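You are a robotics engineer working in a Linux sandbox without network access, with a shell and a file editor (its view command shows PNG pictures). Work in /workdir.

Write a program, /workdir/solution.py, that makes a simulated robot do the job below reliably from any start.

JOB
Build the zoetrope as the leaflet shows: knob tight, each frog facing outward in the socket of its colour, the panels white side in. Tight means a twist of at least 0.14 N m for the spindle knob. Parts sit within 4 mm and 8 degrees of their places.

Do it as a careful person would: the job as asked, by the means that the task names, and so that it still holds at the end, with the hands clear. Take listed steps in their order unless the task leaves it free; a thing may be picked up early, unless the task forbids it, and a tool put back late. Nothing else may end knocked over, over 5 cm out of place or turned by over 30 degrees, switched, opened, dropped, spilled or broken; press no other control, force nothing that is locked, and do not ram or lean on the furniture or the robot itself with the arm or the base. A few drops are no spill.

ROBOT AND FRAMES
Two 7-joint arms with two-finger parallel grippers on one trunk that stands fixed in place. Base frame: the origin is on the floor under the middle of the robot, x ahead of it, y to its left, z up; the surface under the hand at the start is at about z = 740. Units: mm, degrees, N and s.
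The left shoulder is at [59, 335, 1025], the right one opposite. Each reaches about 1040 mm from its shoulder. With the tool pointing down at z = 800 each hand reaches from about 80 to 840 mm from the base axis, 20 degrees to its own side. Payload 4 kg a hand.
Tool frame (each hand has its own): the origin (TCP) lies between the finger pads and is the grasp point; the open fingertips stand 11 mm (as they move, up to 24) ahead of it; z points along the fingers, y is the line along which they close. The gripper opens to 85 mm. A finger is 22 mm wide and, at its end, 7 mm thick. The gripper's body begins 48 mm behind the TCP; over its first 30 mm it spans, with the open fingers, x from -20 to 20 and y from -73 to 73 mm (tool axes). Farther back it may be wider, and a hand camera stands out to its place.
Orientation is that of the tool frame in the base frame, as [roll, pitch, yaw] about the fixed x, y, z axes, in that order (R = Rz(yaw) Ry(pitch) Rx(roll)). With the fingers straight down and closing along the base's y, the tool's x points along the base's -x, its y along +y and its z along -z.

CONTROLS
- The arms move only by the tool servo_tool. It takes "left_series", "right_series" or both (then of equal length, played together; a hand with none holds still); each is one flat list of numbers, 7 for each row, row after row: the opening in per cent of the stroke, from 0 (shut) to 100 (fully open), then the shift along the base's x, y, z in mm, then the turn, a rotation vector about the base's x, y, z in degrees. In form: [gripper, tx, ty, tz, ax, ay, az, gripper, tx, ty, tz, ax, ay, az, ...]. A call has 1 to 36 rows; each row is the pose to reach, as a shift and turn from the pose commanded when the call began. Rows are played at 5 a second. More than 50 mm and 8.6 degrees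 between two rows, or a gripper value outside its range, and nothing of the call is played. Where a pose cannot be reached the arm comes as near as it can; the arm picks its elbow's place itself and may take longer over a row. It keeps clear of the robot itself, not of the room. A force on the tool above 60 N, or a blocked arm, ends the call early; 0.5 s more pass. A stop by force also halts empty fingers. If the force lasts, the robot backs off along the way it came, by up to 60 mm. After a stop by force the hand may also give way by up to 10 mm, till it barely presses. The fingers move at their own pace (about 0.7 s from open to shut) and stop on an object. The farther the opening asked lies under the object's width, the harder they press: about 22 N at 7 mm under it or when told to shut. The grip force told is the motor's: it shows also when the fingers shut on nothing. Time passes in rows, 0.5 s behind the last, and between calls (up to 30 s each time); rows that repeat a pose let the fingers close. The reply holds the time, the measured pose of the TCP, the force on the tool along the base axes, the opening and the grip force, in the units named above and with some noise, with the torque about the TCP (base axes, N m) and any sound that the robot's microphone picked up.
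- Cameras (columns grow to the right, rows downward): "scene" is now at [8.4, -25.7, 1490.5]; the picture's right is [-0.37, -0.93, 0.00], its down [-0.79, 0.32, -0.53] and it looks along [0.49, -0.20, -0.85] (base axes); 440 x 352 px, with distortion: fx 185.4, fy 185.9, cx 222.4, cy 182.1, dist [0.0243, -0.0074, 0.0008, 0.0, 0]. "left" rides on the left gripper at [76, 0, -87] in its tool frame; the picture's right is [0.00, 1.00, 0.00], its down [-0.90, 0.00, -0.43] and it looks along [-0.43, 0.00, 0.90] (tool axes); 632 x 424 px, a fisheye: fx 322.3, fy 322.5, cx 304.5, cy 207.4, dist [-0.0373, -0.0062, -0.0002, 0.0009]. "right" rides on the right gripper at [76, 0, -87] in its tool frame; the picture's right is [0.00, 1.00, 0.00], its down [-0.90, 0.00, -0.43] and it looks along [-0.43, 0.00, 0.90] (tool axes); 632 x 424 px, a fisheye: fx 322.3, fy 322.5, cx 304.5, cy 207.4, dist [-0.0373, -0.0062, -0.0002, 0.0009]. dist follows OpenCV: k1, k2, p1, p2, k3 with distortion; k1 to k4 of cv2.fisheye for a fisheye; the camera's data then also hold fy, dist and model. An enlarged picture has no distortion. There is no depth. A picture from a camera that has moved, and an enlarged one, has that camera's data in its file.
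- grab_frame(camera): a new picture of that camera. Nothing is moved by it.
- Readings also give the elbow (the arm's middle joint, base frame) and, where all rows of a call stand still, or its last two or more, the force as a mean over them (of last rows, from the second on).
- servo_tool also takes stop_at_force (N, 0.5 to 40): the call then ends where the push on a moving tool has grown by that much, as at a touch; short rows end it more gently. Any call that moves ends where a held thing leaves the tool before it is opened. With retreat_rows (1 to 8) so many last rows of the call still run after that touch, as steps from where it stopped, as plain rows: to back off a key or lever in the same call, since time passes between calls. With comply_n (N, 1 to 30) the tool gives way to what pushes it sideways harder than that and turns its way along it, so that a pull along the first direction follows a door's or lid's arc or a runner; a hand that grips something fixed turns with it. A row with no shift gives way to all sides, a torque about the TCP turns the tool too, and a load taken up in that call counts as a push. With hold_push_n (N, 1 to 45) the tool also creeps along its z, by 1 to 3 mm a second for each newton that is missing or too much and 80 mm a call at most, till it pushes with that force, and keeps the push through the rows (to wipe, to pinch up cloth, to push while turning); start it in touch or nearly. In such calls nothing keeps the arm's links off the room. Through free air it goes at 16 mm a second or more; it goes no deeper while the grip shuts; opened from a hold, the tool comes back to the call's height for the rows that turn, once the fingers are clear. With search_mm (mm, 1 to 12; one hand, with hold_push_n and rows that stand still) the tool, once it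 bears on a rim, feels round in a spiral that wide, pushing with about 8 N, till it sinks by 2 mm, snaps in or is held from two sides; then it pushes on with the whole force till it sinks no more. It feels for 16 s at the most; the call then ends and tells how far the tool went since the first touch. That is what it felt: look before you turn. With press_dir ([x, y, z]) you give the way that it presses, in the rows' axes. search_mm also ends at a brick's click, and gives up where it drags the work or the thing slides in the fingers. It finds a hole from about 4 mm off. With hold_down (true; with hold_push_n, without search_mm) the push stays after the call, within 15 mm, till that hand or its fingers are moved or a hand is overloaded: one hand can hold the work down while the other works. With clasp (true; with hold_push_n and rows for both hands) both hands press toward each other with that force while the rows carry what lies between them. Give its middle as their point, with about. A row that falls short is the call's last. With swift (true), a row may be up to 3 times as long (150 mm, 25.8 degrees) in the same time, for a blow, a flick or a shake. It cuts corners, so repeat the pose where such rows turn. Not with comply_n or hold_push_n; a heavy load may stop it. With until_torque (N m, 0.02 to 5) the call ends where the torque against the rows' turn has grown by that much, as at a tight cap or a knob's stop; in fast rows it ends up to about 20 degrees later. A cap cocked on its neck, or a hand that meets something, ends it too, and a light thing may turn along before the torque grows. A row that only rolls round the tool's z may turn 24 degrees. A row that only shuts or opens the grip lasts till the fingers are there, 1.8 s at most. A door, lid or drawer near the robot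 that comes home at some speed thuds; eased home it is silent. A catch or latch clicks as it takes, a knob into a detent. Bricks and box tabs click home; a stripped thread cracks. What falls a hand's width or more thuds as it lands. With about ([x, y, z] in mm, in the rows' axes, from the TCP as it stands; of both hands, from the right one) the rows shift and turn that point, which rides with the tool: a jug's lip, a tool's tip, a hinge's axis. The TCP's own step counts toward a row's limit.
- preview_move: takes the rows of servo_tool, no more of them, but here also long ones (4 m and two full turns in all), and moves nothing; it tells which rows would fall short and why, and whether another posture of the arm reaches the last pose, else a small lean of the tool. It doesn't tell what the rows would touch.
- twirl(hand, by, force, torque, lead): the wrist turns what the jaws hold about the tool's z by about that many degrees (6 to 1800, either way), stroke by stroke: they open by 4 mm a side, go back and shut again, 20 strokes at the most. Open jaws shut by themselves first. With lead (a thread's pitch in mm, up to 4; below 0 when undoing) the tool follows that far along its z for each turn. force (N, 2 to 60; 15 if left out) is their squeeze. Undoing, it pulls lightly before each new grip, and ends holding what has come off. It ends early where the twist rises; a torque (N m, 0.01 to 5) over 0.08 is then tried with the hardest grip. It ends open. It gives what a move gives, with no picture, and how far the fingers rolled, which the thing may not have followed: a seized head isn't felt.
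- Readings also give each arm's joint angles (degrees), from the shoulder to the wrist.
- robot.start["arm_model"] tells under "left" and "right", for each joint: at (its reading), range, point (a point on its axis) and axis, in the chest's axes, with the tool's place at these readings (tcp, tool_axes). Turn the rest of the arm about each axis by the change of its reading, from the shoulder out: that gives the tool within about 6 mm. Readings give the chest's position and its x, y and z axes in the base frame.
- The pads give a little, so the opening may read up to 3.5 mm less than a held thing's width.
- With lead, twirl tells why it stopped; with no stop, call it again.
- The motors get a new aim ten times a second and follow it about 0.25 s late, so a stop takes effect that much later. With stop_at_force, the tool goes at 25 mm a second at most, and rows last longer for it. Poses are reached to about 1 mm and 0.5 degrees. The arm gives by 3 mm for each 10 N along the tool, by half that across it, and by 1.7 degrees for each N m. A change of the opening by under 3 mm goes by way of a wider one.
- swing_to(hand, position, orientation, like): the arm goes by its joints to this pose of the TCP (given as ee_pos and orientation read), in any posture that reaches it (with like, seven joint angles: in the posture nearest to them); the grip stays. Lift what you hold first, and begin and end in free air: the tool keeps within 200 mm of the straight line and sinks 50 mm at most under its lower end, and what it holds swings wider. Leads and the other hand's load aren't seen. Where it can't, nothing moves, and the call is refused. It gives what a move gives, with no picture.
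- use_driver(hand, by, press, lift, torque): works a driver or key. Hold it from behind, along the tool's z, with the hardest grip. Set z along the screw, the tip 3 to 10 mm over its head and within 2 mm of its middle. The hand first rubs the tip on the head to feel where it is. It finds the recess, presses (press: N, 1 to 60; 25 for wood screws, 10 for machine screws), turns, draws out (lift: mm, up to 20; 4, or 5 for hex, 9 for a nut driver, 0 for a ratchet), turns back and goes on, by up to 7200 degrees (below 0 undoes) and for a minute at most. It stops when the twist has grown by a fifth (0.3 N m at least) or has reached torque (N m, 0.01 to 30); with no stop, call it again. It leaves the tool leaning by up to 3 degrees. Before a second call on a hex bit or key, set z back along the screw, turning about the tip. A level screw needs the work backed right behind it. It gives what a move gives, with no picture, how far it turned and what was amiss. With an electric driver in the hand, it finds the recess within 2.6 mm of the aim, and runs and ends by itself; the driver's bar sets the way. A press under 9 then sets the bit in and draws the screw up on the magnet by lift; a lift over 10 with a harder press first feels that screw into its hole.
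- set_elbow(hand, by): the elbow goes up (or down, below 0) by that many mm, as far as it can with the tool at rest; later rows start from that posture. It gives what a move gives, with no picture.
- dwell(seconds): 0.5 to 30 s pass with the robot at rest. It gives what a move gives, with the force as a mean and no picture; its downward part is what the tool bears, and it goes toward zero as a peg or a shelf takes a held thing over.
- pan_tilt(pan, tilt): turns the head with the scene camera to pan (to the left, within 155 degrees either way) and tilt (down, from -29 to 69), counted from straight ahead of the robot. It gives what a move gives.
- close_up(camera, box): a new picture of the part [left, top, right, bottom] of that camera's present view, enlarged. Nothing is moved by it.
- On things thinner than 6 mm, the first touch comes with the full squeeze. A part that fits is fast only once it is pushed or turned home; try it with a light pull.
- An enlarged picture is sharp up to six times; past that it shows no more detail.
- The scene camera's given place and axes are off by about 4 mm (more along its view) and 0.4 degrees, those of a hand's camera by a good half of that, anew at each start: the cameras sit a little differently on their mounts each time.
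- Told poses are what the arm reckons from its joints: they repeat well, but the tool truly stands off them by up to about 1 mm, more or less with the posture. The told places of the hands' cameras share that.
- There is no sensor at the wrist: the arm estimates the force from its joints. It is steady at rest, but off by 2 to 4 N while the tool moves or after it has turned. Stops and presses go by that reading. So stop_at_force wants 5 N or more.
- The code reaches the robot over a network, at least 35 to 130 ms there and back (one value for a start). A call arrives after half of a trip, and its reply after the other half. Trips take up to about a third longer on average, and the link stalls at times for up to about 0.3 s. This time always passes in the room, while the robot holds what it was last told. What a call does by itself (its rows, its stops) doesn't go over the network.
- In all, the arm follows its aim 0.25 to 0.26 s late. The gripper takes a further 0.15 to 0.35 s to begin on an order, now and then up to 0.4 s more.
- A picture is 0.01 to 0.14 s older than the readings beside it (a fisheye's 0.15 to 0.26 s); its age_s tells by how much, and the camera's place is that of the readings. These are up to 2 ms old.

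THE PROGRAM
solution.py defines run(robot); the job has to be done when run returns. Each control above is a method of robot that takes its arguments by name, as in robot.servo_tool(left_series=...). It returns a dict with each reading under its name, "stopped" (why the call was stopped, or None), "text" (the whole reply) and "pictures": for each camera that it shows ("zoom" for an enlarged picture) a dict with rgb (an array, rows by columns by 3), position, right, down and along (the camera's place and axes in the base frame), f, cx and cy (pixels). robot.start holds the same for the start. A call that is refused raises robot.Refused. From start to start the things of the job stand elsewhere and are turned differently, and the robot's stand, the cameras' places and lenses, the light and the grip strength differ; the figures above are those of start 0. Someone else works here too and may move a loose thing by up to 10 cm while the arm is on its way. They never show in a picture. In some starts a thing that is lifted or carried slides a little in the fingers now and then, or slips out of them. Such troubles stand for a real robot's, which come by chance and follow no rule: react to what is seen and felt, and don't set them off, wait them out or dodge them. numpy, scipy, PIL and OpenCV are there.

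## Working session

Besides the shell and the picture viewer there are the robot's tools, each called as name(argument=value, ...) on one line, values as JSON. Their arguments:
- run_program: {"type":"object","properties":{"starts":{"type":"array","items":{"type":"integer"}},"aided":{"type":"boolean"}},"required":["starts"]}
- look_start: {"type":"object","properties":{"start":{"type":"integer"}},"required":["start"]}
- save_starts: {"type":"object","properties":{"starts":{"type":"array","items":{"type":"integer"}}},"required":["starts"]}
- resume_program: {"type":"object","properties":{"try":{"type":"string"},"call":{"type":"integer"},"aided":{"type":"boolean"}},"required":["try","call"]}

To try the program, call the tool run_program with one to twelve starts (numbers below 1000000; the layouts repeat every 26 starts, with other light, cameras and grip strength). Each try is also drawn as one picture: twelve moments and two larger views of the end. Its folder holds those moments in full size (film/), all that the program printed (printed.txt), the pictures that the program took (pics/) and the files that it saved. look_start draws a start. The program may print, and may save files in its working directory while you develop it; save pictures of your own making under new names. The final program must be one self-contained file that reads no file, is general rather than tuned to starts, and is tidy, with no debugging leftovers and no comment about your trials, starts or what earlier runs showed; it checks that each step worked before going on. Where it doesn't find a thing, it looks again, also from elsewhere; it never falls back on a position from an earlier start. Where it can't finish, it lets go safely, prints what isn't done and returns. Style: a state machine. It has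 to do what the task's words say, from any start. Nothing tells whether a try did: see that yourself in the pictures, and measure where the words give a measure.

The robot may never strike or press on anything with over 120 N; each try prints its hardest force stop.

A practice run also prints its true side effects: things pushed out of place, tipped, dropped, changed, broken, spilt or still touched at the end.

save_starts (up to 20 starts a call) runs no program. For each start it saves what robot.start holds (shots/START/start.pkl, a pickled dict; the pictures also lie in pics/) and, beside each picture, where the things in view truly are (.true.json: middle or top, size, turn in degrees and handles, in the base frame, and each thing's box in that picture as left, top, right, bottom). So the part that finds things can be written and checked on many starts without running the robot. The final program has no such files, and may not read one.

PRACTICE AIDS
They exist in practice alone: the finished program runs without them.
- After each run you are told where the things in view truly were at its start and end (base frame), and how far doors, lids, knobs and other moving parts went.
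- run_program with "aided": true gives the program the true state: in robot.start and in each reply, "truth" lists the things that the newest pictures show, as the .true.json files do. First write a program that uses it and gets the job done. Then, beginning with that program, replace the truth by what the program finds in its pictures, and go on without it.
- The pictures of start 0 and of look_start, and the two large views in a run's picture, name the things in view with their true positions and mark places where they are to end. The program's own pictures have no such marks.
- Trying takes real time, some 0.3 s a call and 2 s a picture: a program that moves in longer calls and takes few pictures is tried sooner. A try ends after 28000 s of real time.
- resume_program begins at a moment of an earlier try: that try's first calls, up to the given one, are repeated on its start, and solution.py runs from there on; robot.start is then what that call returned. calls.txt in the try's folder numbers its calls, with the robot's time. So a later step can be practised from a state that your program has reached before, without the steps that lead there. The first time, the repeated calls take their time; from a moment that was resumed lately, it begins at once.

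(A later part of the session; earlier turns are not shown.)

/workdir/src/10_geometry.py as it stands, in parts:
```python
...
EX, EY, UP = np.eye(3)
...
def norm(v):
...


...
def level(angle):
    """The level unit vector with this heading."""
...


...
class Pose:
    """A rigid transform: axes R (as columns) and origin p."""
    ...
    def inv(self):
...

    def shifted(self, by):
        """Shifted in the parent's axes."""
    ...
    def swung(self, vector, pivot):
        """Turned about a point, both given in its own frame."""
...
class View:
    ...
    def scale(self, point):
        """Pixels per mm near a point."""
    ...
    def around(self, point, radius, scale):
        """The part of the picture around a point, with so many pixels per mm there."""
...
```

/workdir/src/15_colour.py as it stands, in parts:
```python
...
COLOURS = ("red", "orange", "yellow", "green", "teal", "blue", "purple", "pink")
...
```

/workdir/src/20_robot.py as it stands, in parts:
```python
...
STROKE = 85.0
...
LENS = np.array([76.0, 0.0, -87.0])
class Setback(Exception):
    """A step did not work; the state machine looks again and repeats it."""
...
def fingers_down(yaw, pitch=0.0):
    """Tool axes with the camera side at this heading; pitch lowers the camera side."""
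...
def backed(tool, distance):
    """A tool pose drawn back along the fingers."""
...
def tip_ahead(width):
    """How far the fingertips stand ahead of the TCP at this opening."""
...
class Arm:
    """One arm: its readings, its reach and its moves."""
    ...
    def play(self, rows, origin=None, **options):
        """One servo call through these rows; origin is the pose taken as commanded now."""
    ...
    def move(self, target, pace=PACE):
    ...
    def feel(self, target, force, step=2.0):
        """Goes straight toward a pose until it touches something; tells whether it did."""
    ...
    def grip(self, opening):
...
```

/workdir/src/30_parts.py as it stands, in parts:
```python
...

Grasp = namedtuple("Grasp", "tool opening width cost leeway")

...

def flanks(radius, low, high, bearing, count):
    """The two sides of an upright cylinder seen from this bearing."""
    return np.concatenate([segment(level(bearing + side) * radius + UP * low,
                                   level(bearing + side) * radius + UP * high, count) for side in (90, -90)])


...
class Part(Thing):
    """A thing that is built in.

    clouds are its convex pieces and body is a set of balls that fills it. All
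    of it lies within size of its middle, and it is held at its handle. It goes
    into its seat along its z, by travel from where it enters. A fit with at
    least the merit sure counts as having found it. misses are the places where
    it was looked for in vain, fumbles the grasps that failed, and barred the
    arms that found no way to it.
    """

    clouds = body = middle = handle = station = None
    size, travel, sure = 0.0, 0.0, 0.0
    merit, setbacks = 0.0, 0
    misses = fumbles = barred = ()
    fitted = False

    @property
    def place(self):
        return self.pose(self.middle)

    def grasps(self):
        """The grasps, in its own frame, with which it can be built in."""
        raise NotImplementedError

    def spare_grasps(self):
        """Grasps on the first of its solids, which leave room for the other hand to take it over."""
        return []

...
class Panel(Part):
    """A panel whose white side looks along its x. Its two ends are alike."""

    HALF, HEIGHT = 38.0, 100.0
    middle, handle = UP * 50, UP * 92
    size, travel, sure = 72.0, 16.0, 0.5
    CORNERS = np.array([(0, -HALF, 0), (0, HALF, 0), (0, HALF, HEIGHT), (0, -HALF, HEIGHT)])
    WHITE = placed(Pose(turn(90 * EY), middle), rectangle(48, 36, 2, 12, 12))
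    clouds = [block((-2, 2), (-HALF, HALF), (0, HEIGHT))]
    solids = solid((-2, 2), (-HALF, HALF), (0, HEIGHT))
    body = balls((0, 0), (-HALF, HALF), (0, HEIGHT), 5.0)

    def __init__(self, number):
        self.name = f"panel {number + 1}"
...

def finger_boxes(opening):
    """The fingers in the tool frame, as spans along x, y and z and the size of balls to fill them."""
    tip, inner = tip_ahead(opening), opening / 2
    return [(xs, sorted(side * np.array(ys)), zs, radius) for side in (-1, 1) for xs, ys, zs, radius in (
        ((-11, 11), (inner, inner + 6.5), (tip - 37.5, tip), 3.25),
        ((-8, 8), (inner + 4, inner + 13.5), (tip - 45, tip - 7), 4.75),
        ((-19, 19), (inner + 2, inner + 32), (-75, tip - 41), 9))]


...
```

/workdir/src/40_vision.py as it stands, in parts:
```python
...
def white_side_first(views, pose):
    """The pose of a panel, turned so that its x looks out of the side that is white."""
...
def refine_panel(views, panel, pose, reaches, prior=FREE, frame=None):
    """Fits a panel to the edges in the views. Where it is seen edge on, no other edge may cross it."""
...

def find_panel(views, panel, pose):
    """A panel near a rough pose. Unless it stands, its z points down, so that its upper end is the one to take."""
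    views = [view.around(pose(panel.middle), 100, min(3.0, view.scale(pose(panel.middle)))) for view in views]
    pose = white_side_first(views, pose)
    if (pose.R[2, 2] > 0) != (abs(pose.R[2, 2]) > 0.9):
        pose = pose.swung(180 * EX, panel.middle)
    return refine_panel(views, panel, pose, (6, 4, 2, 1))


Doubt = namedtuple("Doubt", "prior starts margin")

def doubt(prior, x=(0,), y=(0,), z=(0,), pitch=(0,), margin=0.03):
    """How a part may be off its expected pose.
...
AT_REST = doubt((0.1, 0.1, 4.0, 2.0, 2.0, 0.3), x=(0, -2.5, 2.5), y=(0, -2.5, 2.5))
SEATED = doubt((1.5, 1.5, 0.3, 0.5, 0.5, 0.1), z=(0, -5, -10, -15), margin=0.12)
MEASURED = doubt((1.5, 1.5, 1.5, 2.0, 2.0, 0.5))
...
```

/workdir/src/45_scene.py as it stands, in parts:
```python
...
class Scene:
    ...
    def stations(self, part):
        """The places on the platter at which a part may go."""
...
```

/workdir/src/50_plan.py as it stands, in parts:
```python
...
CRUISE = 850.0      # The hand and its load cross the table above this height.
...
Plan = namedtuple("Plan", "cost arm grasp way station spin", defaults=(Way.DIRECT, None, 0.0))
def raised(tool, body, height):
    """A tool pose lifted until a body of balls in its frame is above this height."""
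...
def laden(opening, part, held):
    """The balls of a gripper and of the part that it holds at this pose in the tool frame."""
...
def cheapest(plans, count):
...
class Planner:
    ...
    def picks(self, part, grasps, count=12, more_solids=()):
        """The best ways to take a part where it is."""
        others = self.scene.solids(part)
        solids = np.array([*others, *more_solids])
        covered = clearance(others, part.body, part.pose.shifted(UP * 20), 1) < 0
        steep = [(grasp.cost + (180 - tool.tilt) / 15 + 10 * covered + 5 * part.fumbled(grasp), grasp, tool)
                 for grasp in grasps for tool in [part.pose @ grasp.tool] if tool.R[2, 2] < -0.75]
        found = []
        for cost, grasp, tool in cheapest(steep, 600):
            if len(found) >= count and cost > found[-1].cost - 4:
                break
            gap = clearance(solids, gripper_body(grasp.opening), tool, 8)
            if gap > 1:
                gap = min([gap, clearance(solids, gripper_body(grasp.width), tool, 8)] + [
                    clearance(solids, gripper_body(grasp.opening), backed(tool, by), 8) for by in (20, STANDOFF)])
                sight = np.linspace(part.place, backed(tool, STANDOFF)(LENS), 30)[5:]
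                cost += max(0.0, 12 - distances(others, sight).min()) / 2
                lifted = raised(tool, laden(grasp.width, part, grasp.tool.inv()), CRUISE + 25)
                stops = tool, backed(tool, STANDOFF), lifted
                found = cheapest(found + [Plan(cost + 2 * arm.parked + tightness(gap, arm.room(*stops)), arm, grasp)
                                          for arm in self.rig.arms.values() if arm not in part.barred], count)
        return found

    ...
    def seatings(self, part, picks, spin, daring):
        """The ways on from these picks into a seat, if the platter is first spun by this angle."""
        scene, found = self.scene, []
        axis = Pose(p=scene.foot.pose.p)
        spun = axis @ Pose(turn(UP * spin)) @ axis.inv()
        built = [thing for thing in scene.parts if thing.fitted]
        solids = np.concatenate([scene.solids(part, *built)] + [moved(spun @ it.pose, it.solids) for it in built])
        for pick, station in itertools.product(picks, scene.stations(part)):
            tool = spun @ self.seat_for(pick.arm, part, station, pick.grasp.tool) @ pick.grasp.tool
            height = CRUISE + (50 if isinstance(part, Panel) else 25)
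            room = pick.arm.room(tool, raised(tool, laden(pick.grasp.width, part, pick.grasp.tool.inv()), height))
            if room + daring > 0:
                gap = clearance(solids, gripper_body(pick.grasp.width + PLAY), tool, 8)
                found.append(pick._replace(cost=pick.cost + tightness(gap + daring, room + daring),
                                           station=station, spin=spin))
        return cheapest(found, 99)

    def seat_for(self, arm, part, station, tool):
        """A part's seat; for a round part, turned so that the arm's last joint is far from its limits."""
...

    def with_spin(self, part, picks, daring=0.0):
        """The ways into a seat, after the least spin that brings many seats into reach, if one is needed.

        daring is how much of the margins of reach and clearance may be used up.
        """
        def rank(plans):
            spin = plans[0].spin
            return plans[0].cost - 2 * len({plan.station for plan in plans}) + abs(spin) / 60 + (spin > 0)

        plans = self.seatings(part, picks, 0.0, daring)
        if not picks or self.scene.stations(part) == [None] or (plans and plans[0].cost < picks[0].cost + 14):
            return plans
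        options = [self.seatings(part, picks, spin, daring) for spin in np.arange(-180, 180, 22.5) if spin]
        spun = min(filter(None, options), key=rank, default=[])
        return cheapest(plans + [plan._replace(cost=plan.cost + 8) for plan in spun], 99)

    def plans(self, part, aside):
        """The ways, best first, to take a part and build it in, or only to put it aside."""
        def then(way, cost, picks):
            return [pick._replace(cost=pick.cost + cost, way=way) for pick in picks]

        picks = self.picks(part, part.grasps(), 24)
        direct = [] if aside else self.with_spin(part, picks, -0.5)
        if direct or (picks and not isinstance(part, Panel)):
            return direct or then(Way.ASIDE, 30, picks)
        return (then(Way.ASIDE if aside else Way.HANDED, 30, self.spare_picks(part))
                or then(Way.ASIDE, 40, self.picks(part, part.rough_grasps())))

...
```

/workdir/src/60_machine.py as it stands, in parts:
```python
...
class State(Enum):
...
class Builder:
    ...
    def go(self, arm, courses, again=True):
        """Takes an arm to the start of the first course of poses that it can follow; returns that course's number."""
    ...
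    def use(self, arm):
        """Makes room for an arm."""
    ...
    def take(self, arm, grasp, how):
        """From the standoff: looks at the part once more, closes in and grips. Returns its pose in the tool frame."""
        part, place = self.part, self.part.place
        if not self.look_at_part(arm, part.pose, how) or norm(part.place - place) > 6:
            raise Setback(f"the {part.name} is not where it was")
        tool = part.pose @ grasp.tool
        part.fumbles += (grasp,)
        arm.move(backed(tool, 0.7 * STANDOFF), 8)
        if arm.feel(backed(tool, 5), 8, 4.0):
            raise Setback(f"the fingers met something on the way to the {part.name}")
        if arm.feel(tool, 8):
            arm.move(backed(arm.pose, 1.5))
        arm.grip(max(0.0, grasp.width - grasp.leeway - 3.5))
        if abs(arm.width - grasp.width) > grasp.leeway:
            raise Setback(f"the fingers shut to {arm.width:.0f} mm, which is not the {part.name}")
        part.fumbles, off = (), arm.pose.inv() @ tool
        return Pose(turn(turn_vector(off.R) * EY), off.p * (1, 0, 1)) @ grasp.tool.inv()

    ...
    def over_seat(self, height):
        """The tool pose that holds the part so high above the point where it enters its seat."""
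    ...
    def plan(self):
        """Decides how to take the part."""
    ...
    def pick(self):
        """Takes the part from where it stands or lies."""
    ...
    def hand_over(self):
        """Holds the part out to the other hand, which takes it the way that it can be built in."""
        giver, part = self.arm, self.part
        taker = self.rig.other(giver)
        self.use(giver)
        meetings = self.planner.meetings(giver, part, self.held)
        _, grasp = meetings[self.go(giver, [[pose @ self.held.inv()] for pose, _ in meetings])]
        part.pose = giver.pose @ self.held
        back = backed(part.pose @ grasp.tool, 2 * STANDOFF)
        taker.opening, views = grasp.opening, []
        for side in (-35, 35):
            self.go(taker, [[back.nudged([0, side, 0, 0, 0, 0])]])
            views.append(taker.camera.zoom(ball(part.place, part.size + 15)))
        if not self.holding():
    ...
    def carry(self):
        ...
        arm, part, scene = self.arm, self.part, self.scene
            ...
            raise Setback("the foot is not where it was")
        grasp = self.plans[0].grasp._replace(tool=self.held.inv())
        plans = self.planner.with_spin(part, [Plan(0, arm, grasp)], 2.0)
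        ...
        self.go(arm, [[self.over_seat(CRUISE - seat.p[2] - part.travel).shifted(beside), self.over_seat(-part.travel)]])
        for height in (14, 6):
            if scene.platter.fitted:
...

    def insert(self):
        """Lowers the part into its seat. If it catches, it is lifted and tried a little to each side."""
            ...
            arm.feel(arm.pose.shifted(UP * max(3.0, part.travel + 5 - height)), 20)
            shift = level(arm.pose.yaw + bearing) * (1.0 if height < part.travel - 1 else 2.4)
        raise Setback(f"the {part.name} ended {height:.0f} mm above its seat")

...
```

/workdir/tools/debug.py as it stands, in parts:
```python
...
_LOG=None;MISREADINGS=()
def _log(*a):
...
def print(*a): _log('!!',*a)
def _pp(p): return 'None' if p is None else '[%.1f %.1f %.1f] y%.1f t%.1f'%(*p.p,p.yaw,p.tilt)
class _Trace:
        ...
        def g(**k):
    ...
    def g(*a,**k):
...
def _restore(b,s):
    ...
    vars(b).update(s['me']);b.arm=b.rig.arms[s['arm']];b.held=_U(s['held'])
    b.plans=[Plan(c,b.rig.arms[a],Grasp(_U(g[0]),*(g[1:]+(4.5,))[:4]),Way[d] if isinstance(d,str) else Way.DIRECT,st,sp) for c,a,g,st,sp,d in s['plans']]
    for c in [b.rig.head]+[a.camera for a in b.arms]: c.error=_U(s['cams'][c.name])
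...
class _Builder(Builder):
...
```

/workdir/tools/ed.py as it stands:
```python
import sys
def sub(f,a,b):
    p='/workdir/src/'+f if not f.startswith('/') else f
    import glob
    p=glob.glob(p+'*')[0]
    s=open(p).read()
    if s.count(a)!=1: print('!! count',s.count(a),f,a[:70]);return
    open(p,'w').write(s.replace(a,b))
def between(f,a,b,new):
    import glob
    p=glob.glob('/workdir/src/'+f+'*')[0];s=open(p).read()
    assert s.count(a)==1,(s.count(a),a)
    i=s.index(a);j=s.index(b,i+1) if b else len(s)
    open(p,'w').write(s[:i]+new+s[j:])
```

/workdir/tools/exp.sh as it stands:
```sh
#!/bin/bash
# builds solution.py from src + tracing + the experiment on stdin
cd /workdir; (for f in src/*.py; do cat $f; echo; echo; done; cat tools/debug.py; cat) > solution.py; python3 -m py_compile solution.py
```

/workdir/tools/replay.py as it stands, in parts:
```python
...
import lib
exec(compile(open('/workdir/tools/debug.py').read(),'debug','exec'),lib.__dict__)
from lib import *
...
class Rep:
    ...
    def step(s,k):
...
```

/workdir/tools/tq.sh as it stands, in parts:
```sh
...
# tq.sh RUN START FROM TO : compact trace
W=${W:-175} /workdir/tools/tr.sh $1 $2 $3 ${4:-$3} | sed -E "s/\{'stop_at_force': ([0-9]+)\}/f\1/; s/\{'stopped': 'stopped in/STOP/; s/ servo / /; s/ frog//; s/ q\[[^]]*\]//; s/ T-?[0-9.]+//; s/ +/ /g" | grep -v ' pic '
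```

```bash
cd /workdir/tools; cat > /tmp/e4.py <<'E'
import sys; sys.path.insert(0,'/workdir/tools')
from ed import *
sub('40',"SEATED = doubt((1.5, 1.5, 0.3, 0.5, 0.5, 0.1), z=","SEATED = doubt((1.5, 1.5, 0.3, 0.5, 0.5, 0.1), x=(0, -2.5, 2.5), z=")
sub('60',"""            shift = level(arm.pose.yaw + bearing) * (1.0 if height < part.travel - 1 else 2.4)
""","""            shift, slack = level(arm.pose.yaw + bearing) * (1.0 if height < part.travel - 1 else 2.4), slack + 0.6
""")
# 8
between('50',"    def with_spin(self","    def plans(self",'''    def after_spin(self, part, picks, daring):
        """The ways into a seat after the least spin that brings many seats into reach."""
        def rank(plans):
            spin = plans[0].spin
            return plans[0].cost - 2 * len({plan.station for plan in plans}) + abs(spin) / 60 + (spin > 0)

        spins = [] if self.scene.stations(part) == [None] else np.arange(-180, 180, 22.5)
        options = [self.seatings(part, picks, spin, daring) for spin in spins if spin]
        return [plan._replace(cost=plan.cost + 8) for plan in min(filter(None, options), key=rank, default=[])]

    def ways_in(self, part, picks, daring):
        """The ways into a seat, with a spin only if one is needed."""
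        plans = self.seatings(part, picks, 0.0, daring)
        if not picks or (plans and plans[0].cost < picks[0].cost + 14):
            return plans
        return cheapest(plans + self.after_spin(part, picks, daring), 99)

''')
sub('50',"self.with_spin(part, picks, -0.5)","self.ways_in(part, picks, -0.5)")
sub('50','''if the platter is first spun by this angle."""''','''if the platter is first spun by this angle.

        daring is how much of the margins of reach and clearance may be used up.
        """''')
between('50',"            tool = spun @ self.seat_for(","            if room + daring > 0:",'''            seat = spun @ self.seat_for(pick.arm, part, station, pick.grasp.tool)
            tool, load = seat @ pick.grasp.tool, laden(pick.grasp.width, part, pick.grasp.tool.inv())
            above = raised(tool, load, CRUISE + (50 if isinstance(part, Panel) else 25))
            room = pick.arm.room(tool, above.shifted(part.sidestep * seat.R[:, 0]))
''')
between('60',"        grasp = self.plans[0].grasp._replace(tool=self.held.inv())","        for height in (14, 6):",'''        picks = [Plan(0, arm, self.plans[0].grasp._replace(tool=self.held.inv()))]
        plans = self.planner.ways_in(part, picks, 2.0)
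        if not plans:
            raise Setback(f"the {arm.side} arm cannot bring the {part.name} to its seat")
        self.plans = plans
        if plans[0].spin:
            return State.SPIN
        seat = scene.seat(part, plans[0].station)
        beside = part.sidestep * seat.R[:, 0]
        above = self.over_seat(CRUISE - seat.p[2] - part.travel).shifted(beside)
        try:
            self.go(arm, [[above, self.over_seat(-part.travel)]])
        except NoWay:
            self.plans = self.planner.after_spin(part, picks, -0.5) or plans
            if not self.plans[0].spin:
                raise
            return State.SPIN
''')
between('30','''    clouds are its convex pieces and body''','''    fitted = False''','''    clouds are its convex pieces and body is a set of balls that fills it. All
    of it lies within size of its middle, and it is held at its handle. It goes
    into its seat along its z, by travel from where it enters; before that it is
    held off along its x by sidestep, so that the seat can be seen. A fit with at
    least the merit sure counts as having found it. misses are the places where
    it was looked for in vain, fumbles the grasps that failed, and barred the
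    arms that found no way to it.
    """

    clouds = body = middle = handle = station = None
    size, travel, sidestep, sure = 0.0, 0.0, 0.0, 0.0
    merit, setbacks = 0.0, 0
    misses = fumbles = barred = ()
''')
sub('30',"size, travel, sure = 72.0, 16.0, 0.5","size, travel, sidestep, sure = 72.0, 16.0, -20.0, 0.5")
# 9
between('30','Grasp = namedtuple','def flanks','''Grasp = namedtuple("Grasp", "tool opening width cost leeway probe")


def pinch(point, yaw, pitch, depth, opening, width, cost=0.0, leeway=4.5, probe=0.0):
    """A grasp whose fingertips reach past a point by this depth and shut to this width, within the leeway.

    Before they shut, the fingers feel on by probe for what the part lies on.
    """
    axes = fingers_down(yaw, pitch)
    tool = Pose(axes, np.add(point, axes[:, 2] * (depth - tip_ahead(width))))
    return Grasp(tool, opening, width, cost, leeway, probe)


''')
between('30',"    def spare_grasps(self):\n        across","def finger_boxes",'''    def upended(self, pose):
        return pose.swung(180 * EX, self.middle)

    def spare_grasps(self):
        across = [pinch(UP * z, yaw, pitch, depth, STROKE, 2 * self.HALF, (z - 50) / 8 + (8 - depth) / 2, 4.5, 8 - depth)
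                  for z in (50, 65, 80) for yaw in (0, 180) for pitch in range(-135, 136, 15) for depth in (8, 3, -1.5)]
        pinches = [pinch((0, self.HALF * np.sin(np.radians(yaw)) * side, z), yaw, side * pitch, 20, 22, 4, 0, 2)
                   for yaw in (90, 270) for side in (-1, 1) for z, pitch in ((65, 90), (100, 45))]
        found = [grasp for grasp in across + pinches if grasp.tool.inv()(self.CORNERS)[:, 2].min() > -35]
        return found + [grasp._replace(tool=self.upended(Pose()) @ grasp.tool) for grasp in found]


''')
between('40',"def find_panel(","Doubt = namedtuple",'''def find_panel(views, panel, pose):
    """A panel near a rough pose, with its handle at the upper end."""
    views = [view.around(pose(panel.middle), 100, min(3.0, view.scale(pose(panel.middle)))) for view in views]
    pose = white_side_first(views, pose if pose.tilt < 90 else panel.upended(pose))
    return refine_panel(views, panel, pose, (6, 4, 2, 1))


''')
sub('50',"tool.R[2, 2] < -0.75]","tool.tilt > 133]")
sub('60',"""        if arm.feel(tool, 8):
            arm.move(backed(arm.pose, 1.5))
""","""        if arm.feel(backed(tool, -grasp.probe), 8):
            arm.move(backed(arm.pose, max(1.5, tip_ahead(grasp.width) - tip_ahead(grasp.opening) - 0.7)))
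""")
sub('60',"""        self.use(giver)
""","""        self.use(giver)
        if isinstance(part, Panel):
            self.held = max(self.held, part.upended(self.held), key=lambda held: norm(held(part.handle) - LENS / 4))
""")
sub('/workdir/tools/debug.py',"*(g[1:]+(4.5,))[:4])","*(g[1:]+(4.5,)*(len(g)==4)+(0.,))[:5])")
E
python3 /tmp/e4.py; time python3 rerun.py 22 24,20,5 CARRY,INSERT,RELEASE 'frog' | awk '{printf "%s; ", $0} END {print ""}' | cut -c1-6000
```

```text
24/44 CARR red | 0.85 0.85 -> 0.93 0.89 0.96 0.90; 24/45 INSE red | 0.65 -> 0.70; 24/46 RELE red | 0.92 -> 0.87 0.96; 24/51 CARR pink | 0.92 0.93 -> 1.00 0.94 0.97 0.96; 24/52 INSE pink | 0.91 -> 0.96; 24/53 RELE pink | 0.95 -> 0.91 0.98; 24/58 CARR blue | 0.91 0.89 -> 0.96 0.91 0.97 0.92; 24/59 INSE blue | 0.89 -> 0.92; 24/60 RELE blue | 1.03 -> 0.92 1.07; 24/66 CARR orange | 0.91 0.87 -> 0.96 0.92 0.95 0.82; 24/67 INSE orange | 0.89 0.89 0.92 0.90 0.89 -> 0.88 0.89 0.91 0.89 0.87; 24/69 CARR orange | 0.86 0.88 -> 0.93 0.88 0.93 0.82; 24/70 INSE orange | 0.89 0.87 0.88 0.89 0.89 -> 0.80 0.82 0.80 0.78 0.80; 24/72 CARR orange | 0.86 0.90 -> 0.95 0.86 0.96 0.84; 24/73 INSE orange | 0.90 -> 0.83; 24/74 RELE orange | 0.00 -> 0.87 0.00; 24/83 CARR orange | 0.84 0.88 -> 0.96 0.86 0.92 0.92; 24/84 INSE orange | 0.84 -> 0.85; 24/85 RELE orange | 1.02 -> 0.91 1.05; 24/93 CARR yellow | 1.02 1.01 -> 0.98 1.05 0.99 1.06; 24/94 INSE yellow | 1.01 -> 1.00; 24/95 RELE yellow | 1.01 -> 0.93 1.04; 24/101 CARR green | 0.91 0.91 -> 0.94 0.96 0.97 0.96; 24/102 INSE green | 0.91 -> 0.95; 24/103 RELE green | 0.91 -> 0.92 0.94; 24/109 CARR purple | 0.92 0.93 -> 0.99 0.94 0.97 0.94; 24/110 INSE purple | 0.92 0.92 0.91 -> 0.96 0.95 0.95; 24/111 RELE purple | 0.96 -> 0.93 0.98; 24/117 CARR teal |  -> ; 24/119 CARR teal | 0.90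 0.90 -> 0.97 0.91 0.99 0.92; 24/120 INSE teal | 0.90 -> 0.91; 24/121 RELE teal | 0.90 -> 0.93 0.95; 20/21 CARR pink | 0.80 0.98 -> 0.88 0.83 0.95 0.99; 20/22 INSE pink | 0.96 -> 0.96; 20/23 RELE pink | 1.02 -> 0.91 1.07; 20/28 CARR red | 1.00 1.01 -> 0.96 0.96 0.96 1.02; 20/29 INSE red | 0.99 -> 1.02; 20/30 RELE red | 1.01 -> 0.88 1.03; 20/35 CARR yellow | 1.00 0.93 -> 0.96 1.01 0.95 0.97; 20/36 INSE yellow | 0.95 0.95 0.93 0.94 0.94 -> 0.95; 20/38 CARR yellow | 0.98 0.90 -> 0.96 0.98 0.95 0.93; 20/39 INSE yellow | 0.96 0.95 0.91 0.95 0.94 -> 0.93; 20/41 CARR yellow | 0.97 0.91 -> 0.97 0.97 0.96 0.94; 20/42 INSE yellow | 0.93 0.96 0.92 0.93 0.92 -> 0.89; 20/49 CARR orange | 1.02 1.03 -> 0.98 1.04 0.97 1.06; 20/50 INSE orange | 1.03 -> 1.05; 20/51 RELE orange | 0.99 -> 0.91 1.03; 20/56 CARR blue | 0.93 0.92 -> 0.86 0.94 0.96 0.94; 20/57 INSE blue | 0.95 0.95 0.92 -> 0.92; 20/58 RELE blue | 1.02 -> 0.90 1.07; 20/63 CARR green | 0.92 0.93 -> 0.98 0.96 0.97 0.96; 20/64 INSE green | 0.91 -> 0.93; 20/65 RELE green | 0.90 -> 0.92 0.94; 20/70 CARR purple | 0.93 0.92 -> 0.96 0.97 0.94 0.96; 20/71 INSE purple | 0.93 -> 0.95; 20/72 RELE purple | 0.97 -> 0.89 0.99; 20/77 CARR yellow | 0.99 0.94 -> 0.95 0.96 0.97 0.93; 20/78 INSE yellow | 0.93 0.84 -> 0.94; 20/79 RELE yellow | 1.00 -> 0.91 1.02; 20/87 CARR teal | 0.89 0.89 -> 0.90 0.92 0.96 0.92; 20/88 INSE teal | 0.89 -> 0.93; 20/89 RELE teal | 0.91 -> 0.94 0.95; 5/31 CARR pink | 0.87 0.86 -> 0.91 0.80 0.93 0.87; 5/32 INSE pink | 0.85 0.84 0.84 0.85 0.84 -> 0.83 0.83 0.84 0.83 0.84; 5/34 CARR pink | 0.86 0.84 -> 0.92 0.81 0.90 0.81; 5/35 INSE pink | 0.83 0.83 0.68 -> 0.83 0.84 0.65; 5/36 RELE pink | 1.00 -> 0.88 1.03; 5/41 CARR orange | 0.87 0.84 -> 0.87 0.83 0.86 0.81; 5/42 INSE orange | 0.79 -> 0.78; 5/43 RELE orange | 0.96 -> 0.81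 0.98; 5/48 CARR purple | 0.82 0.79 -> 0.93 0.85 0.95 0.84; 5/49 INSE purple | 0.74 -> 0.73; 5/50 RELE purple | 1.02 -> 0.87 1.06; 5/55 CARR yellow | 0.97 0.98 -> 0.90 0.98 0.94 0.98; 5/56 INSE yellow | 0.96 -> 0.97; 5/57 RELE yellow | 0.98 -> 0.89 1.01; 5/63 CARR red |  -> ; 5/65 CARR red | 0.96 0.96 -> 0.97 0.96 0.99 0.96; 5/66 INSE red | 0.95 -> 0.97; 5/67 RELE red | 0.97 -> 0.83 1.01; 5/72 CARR green | 0.83 0.83 -> 0.96 0.81 0.95 0.82; 5/73 INSE green | 0.81 -> 0.83; 5/74 RELE green | 0.99 -> 0.90 1.01; 5/79 CARR teal | 0.93 0.92 -> 0.95 0.96 0.93 0.95; 5/80 INSE teal | 0.93 -> 0.96; 5/81 RELE teal | 0.94 -> 0.93 0.97; 5/89 CARR blue | 0.96 0.96 -> 0.94 0.97 0.96 0.98; 5/90 INSE blue | 0.96 -> 0.97; 5/91 RELE blue | 0.98 -> 0.91 1.03; 
real	2m12.479s
user	3m56.023s
sys	0m1.543s
```

```bash
cd /workdir/tools; cat > one.py <<'E'
"""one.py RUN START SNAP... : replays and prints the log"""
from replay import *
import lib,io,re
R=Rep(int(sys.argv[1]),int(sys.argv[2]))
for k in sys.argv[3:]:
    lib._LOG=io.StringIO();b,r=R.step(int(k));T=[t for t in R.rec[max(i for i in range(R.n+1) if R.rec[i][0]=='close_up')][2].get('truth',[]) if b.part.name.split()[-1 if 'frog' in b.part.name else 0] in t['name']]
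    t=min(T,key=lambda t:norm(t['centre']-b.part.place),default=None);L=np.concatenate(b.part.clouds)
    print(k,R.snaps[int(k)][0],'|'.join(re.findall(r'refit (.*) tip',lib._LOG.getvalue())[1::2]),'tilt %.1f'%b.part.pose.tilt,t and (t['tilt'],b.part.pose((L.min(0)+L.max(0))/2)-t['centre']))
E
python3 one.py 22 24 66 69 72; python3 one.py 22 20 35 38 41; python3 one.py 22 5 31 34; python3 one.py 22 12 54
```

```text
66 CARRY m0.92 d[-0.   0.3  1. ] r[-0.7 -0.9  0.6]|m0.82 d[0.  0.1 0.1] r[-0.1  0.2  0.1] tilt 0.2 (0, array([-0.3, -1. ,  0.8]))
69 CARRY m0.88 d[ 0.2 -0.1 -2.9] r[ -0.1 -10.9   0.3]|m0.82 d[ 0.  -0.  -0.5] r[-0.  -0.4  0.1] tilt 0.3 (0, array([ 0.1, -1. , -0.6]))
72 CARRY m0.86 d[ 0.8  0.  -4.5] r[ -0.1 -13.5   0.2]|m0.84 d[ 0.  -0.3 -0.2] r[-0.  -0.1  0.1] tilt 1.1 (1, array([ 0.1, -0.7, -0.8]))
35 CARRY m1.01 d[ 0.1 -0.4 -0.7] r[-0.1 -0.4  0.1]|m0.97 d[0.  0.3 0.2] r[-0.2  0.1  0.1] tilt 0.3 (0, array([-1. , -0.5, -0.3]))
38 CARRY m0.98 d[ 0.1 -0.2  4.6] r[-0.1  0.1  0.6]|m0.93 d[-0.1 -0.4  0.4] r[-0.1 -0.9  0.3] tilt 0.9 (1, array([-0.7, -0.3,  1.2]))
41 CARRY m0.97 d[ 0.  -0.1  4.4] r[-0.2 -0.9  0.6]|m0.94 d[-0.1 -0.4  0.8] r[-0.1 -0.7  0.3] tilt 0.6 (1, array([-0.5, -0.1,  1.4]))
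31 CARRY m0.80 d[ 0.6 -0.5 -0.6] r[-1.   0.3  0.5]|m0.87 d[ 0.1 -0.  -0.3] r[-0.2 -2.5  0.3] tilt 4.5 (0, array([139.1,  48.8,  58.3]))
34 CARRY m0.81 d[0.2 0.  0. ] r[0.  2.4 0.1]|m0.81 d[ 0.1 -0.1 -0.6] r[-0.  -1.6  0. ] tilt 1.4 (0, array([138.5,  47.2,  57.9]))
54 CARRY m0.88 d[-0.6 -0.2  1.8] r[-0.1 -6.   0.1]|m0.87 d[-0.2  0.2  0.3] r[-0.2 -1.6  0.2] tilt 1.2 (1, array([0.7, 0.4, 2.2]))
```

```bash
cd /workdir/tools; cp -r ../src ../backup/src_023; cat > drop.py <<'E'
_TMAX=2600
_follow0=Arm.follow;_step0=_Builder.step;_D={}
def _step(b,state):
    if not _D:
        rng=np.random.default_rng(int(abs(b.rig.robot.start['left_ee_pos'][0]*10+b.rig.robot.start['right_ee_pos'][1]*1000)))
        _D.update(rng=rng,b=b,todo=_WHAT(rng))
        _log('drops',_D['todo'])
    _D['state']=state
    return _step0(b,state)
_Builder.step=_step
def _follow(a,rows,again=True):
    b=_D.get('b')
    if b and _D['state'] is State.CARRY and b.load(a) and b.part.name in _D['todo'] and len(rows)>9:
        _D['todo'].remove(b.part.name);k=int(_D['rng'].integers(1,len(rows)));o=a.opening
        _follow0(a,rows[:k]);a.opening=a.width+6;a.play((rows[k:]+rows[-1:]*4)[:3]);a.grip(o)
        _log('!! test drop',b.part.name,_pp(a.pose));raise Setback('dropped')
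    return _follow0(a,rows,again)
Arm.follow=_follow
def _WHAT(rng): return [['platter','knob','none'][rng.integers(3)]]+[COLOURS[i]+' frog' for i in rng.permutation(8)[:2]]+['panel %d'%(i+1) for i in rng.permutation(8)[:3]]
E
./exp.sh < drop.py; cat > p3.py <<'E'
from replay import *
import lib,io,time
lib._LOG=io.StringIO()
for key,k in (((22,16),None),((22,5),None),((22,23),None)):
    R=Rep(*key);seen=set()
    for k,(name,n,sn) in enumerate(R.snaps[:-1]):
        if name=='PLAN' and (sn['part'] not in seen or 'panel 1' in sn['part'] and key[1]==5):
            seen.add(sn['part']);t=time.time();b,r=R.step(k);p=b.plans[0] if b.plans else None
            if 'panel' in sn['part'] and not (key[1]==5 and sn['part']=='panel 1'): continue
            print(key[1],k,sn['part'][:7],'t%.0f'%b.part.pose.tilt,'%.1fs'%(time.time()-t),p and '%s c%.0f %s d%.1f o%d tt%.0f sp%d'%(p.way.name,p.cost,p.arm.side[0],(p.grasp.tool(UP*tip_ahead(p.grasp.width))-b.part.handle)@p.grasp.tool.R[:,2],p.grasp.opening,(b.part.pose@p.grasp.tool).tilt,p.spin))
E
python3 p3.py
```

```text
16 4 platter t0 0.1s DIRECT c2 r d8.0 o58 tt180 sp0
16 11 knob t178 0.1s HANDED c36 r d-9.0 o29 tt178 sp0
16 20 pink fr t0 0.1s DIRECT c2 l d22.0 o36 tt180 sp0
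16 27 orange  t0 0.1s DIRECT c2 l d16.0 o43 tt180 sp0
16 34 red fro t0 0.2s DIRECT c16 l d10.0 o50 tt180 sp0
16 42 purple  t0 0.1s DIRECT c1 l d22.0 o43 tt180 sp0
16 49 blue fr t0 0.1s DIRECT c1 l d22.0 o43 tt180 sp0
16 56 green f t0 0.1s DIRECT c1 l d22.0 o43 tt180 sp0
16 68 teal fr t0 0.1s DIRECT c1 l d22.0 o43 tt180 sp0
16 75 yellow  t0 0.2s DIRECT c10 l d22.0 o50 tt180 sp0
5 4 red fro t159 0.4s ASIDE c33 l d-19.3 o22 tt174 sp0
5 9 platter t0 0.1s DIRECT c1 r d8.0 o58 tt180 sp0
5 16 knob t0 0.1s ASIDE c33 l d11.0 o45 tt180 sp0
5 29 pink fr t0 0.2s DIRECT c9 l d22.0 o43 tt150 sp0
5 39 orange  t0 0.2s DIRECT c11 r d22.0 o36 tt165 sp0
5 46 purple  t0 0.2s DIRECT c2 r d22.0 o43 tt180 sp0
5 53 yellow  t0 0.1s DIRECT c3 r d22.0 o43 tt180 sp0
5 70 green f t0 0.1s DIRECT c4 r d22.0 o43 tt165 sp0
5 77 teal fr t0 0.1s DIRECT c1 r d22.0 o43 tt180 sp0
5 87 blue fr t0 0.1s DIRECT c8 r d22.0 o50 tt180 sp0
5 96 panel 1 t1 0.1s DIRECT c1 r d13.0 o20 tt179 sp0
5 155 panel 1 t100 0.2s HANDED c39 r d-4.0 o85 tt174 sp0
5 167 panel 1 t90 0.3s HANDED c41 l d-1.5 o85 tt168 sp0
5 171 panel 1 t90 0.2s HANDED c41 l d-1.5 o85 tt169 sp0
5 175 panel 1 t90 0.2s HANDED c42 l d-1.5 o85 tt168 sp0
5 179 panel 1 t90 0.2s HANDED c41 l d-1.5 o85 tt168 sp0
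23 4 yellow  t98 0.6s ASIDE c39 l d0.1 o22 tt171 sp0
23 9 teal fr t0 0.1s ASIDE c30 l d22.0 o43 tt180 sp0
23 14 platter t0 0.0s DIRECT c1 r d8.0 o58 tt180 sp0
23 21 knob t0 0.4s ASIDE c55 r d8.0 o37 tt155 sp0
```

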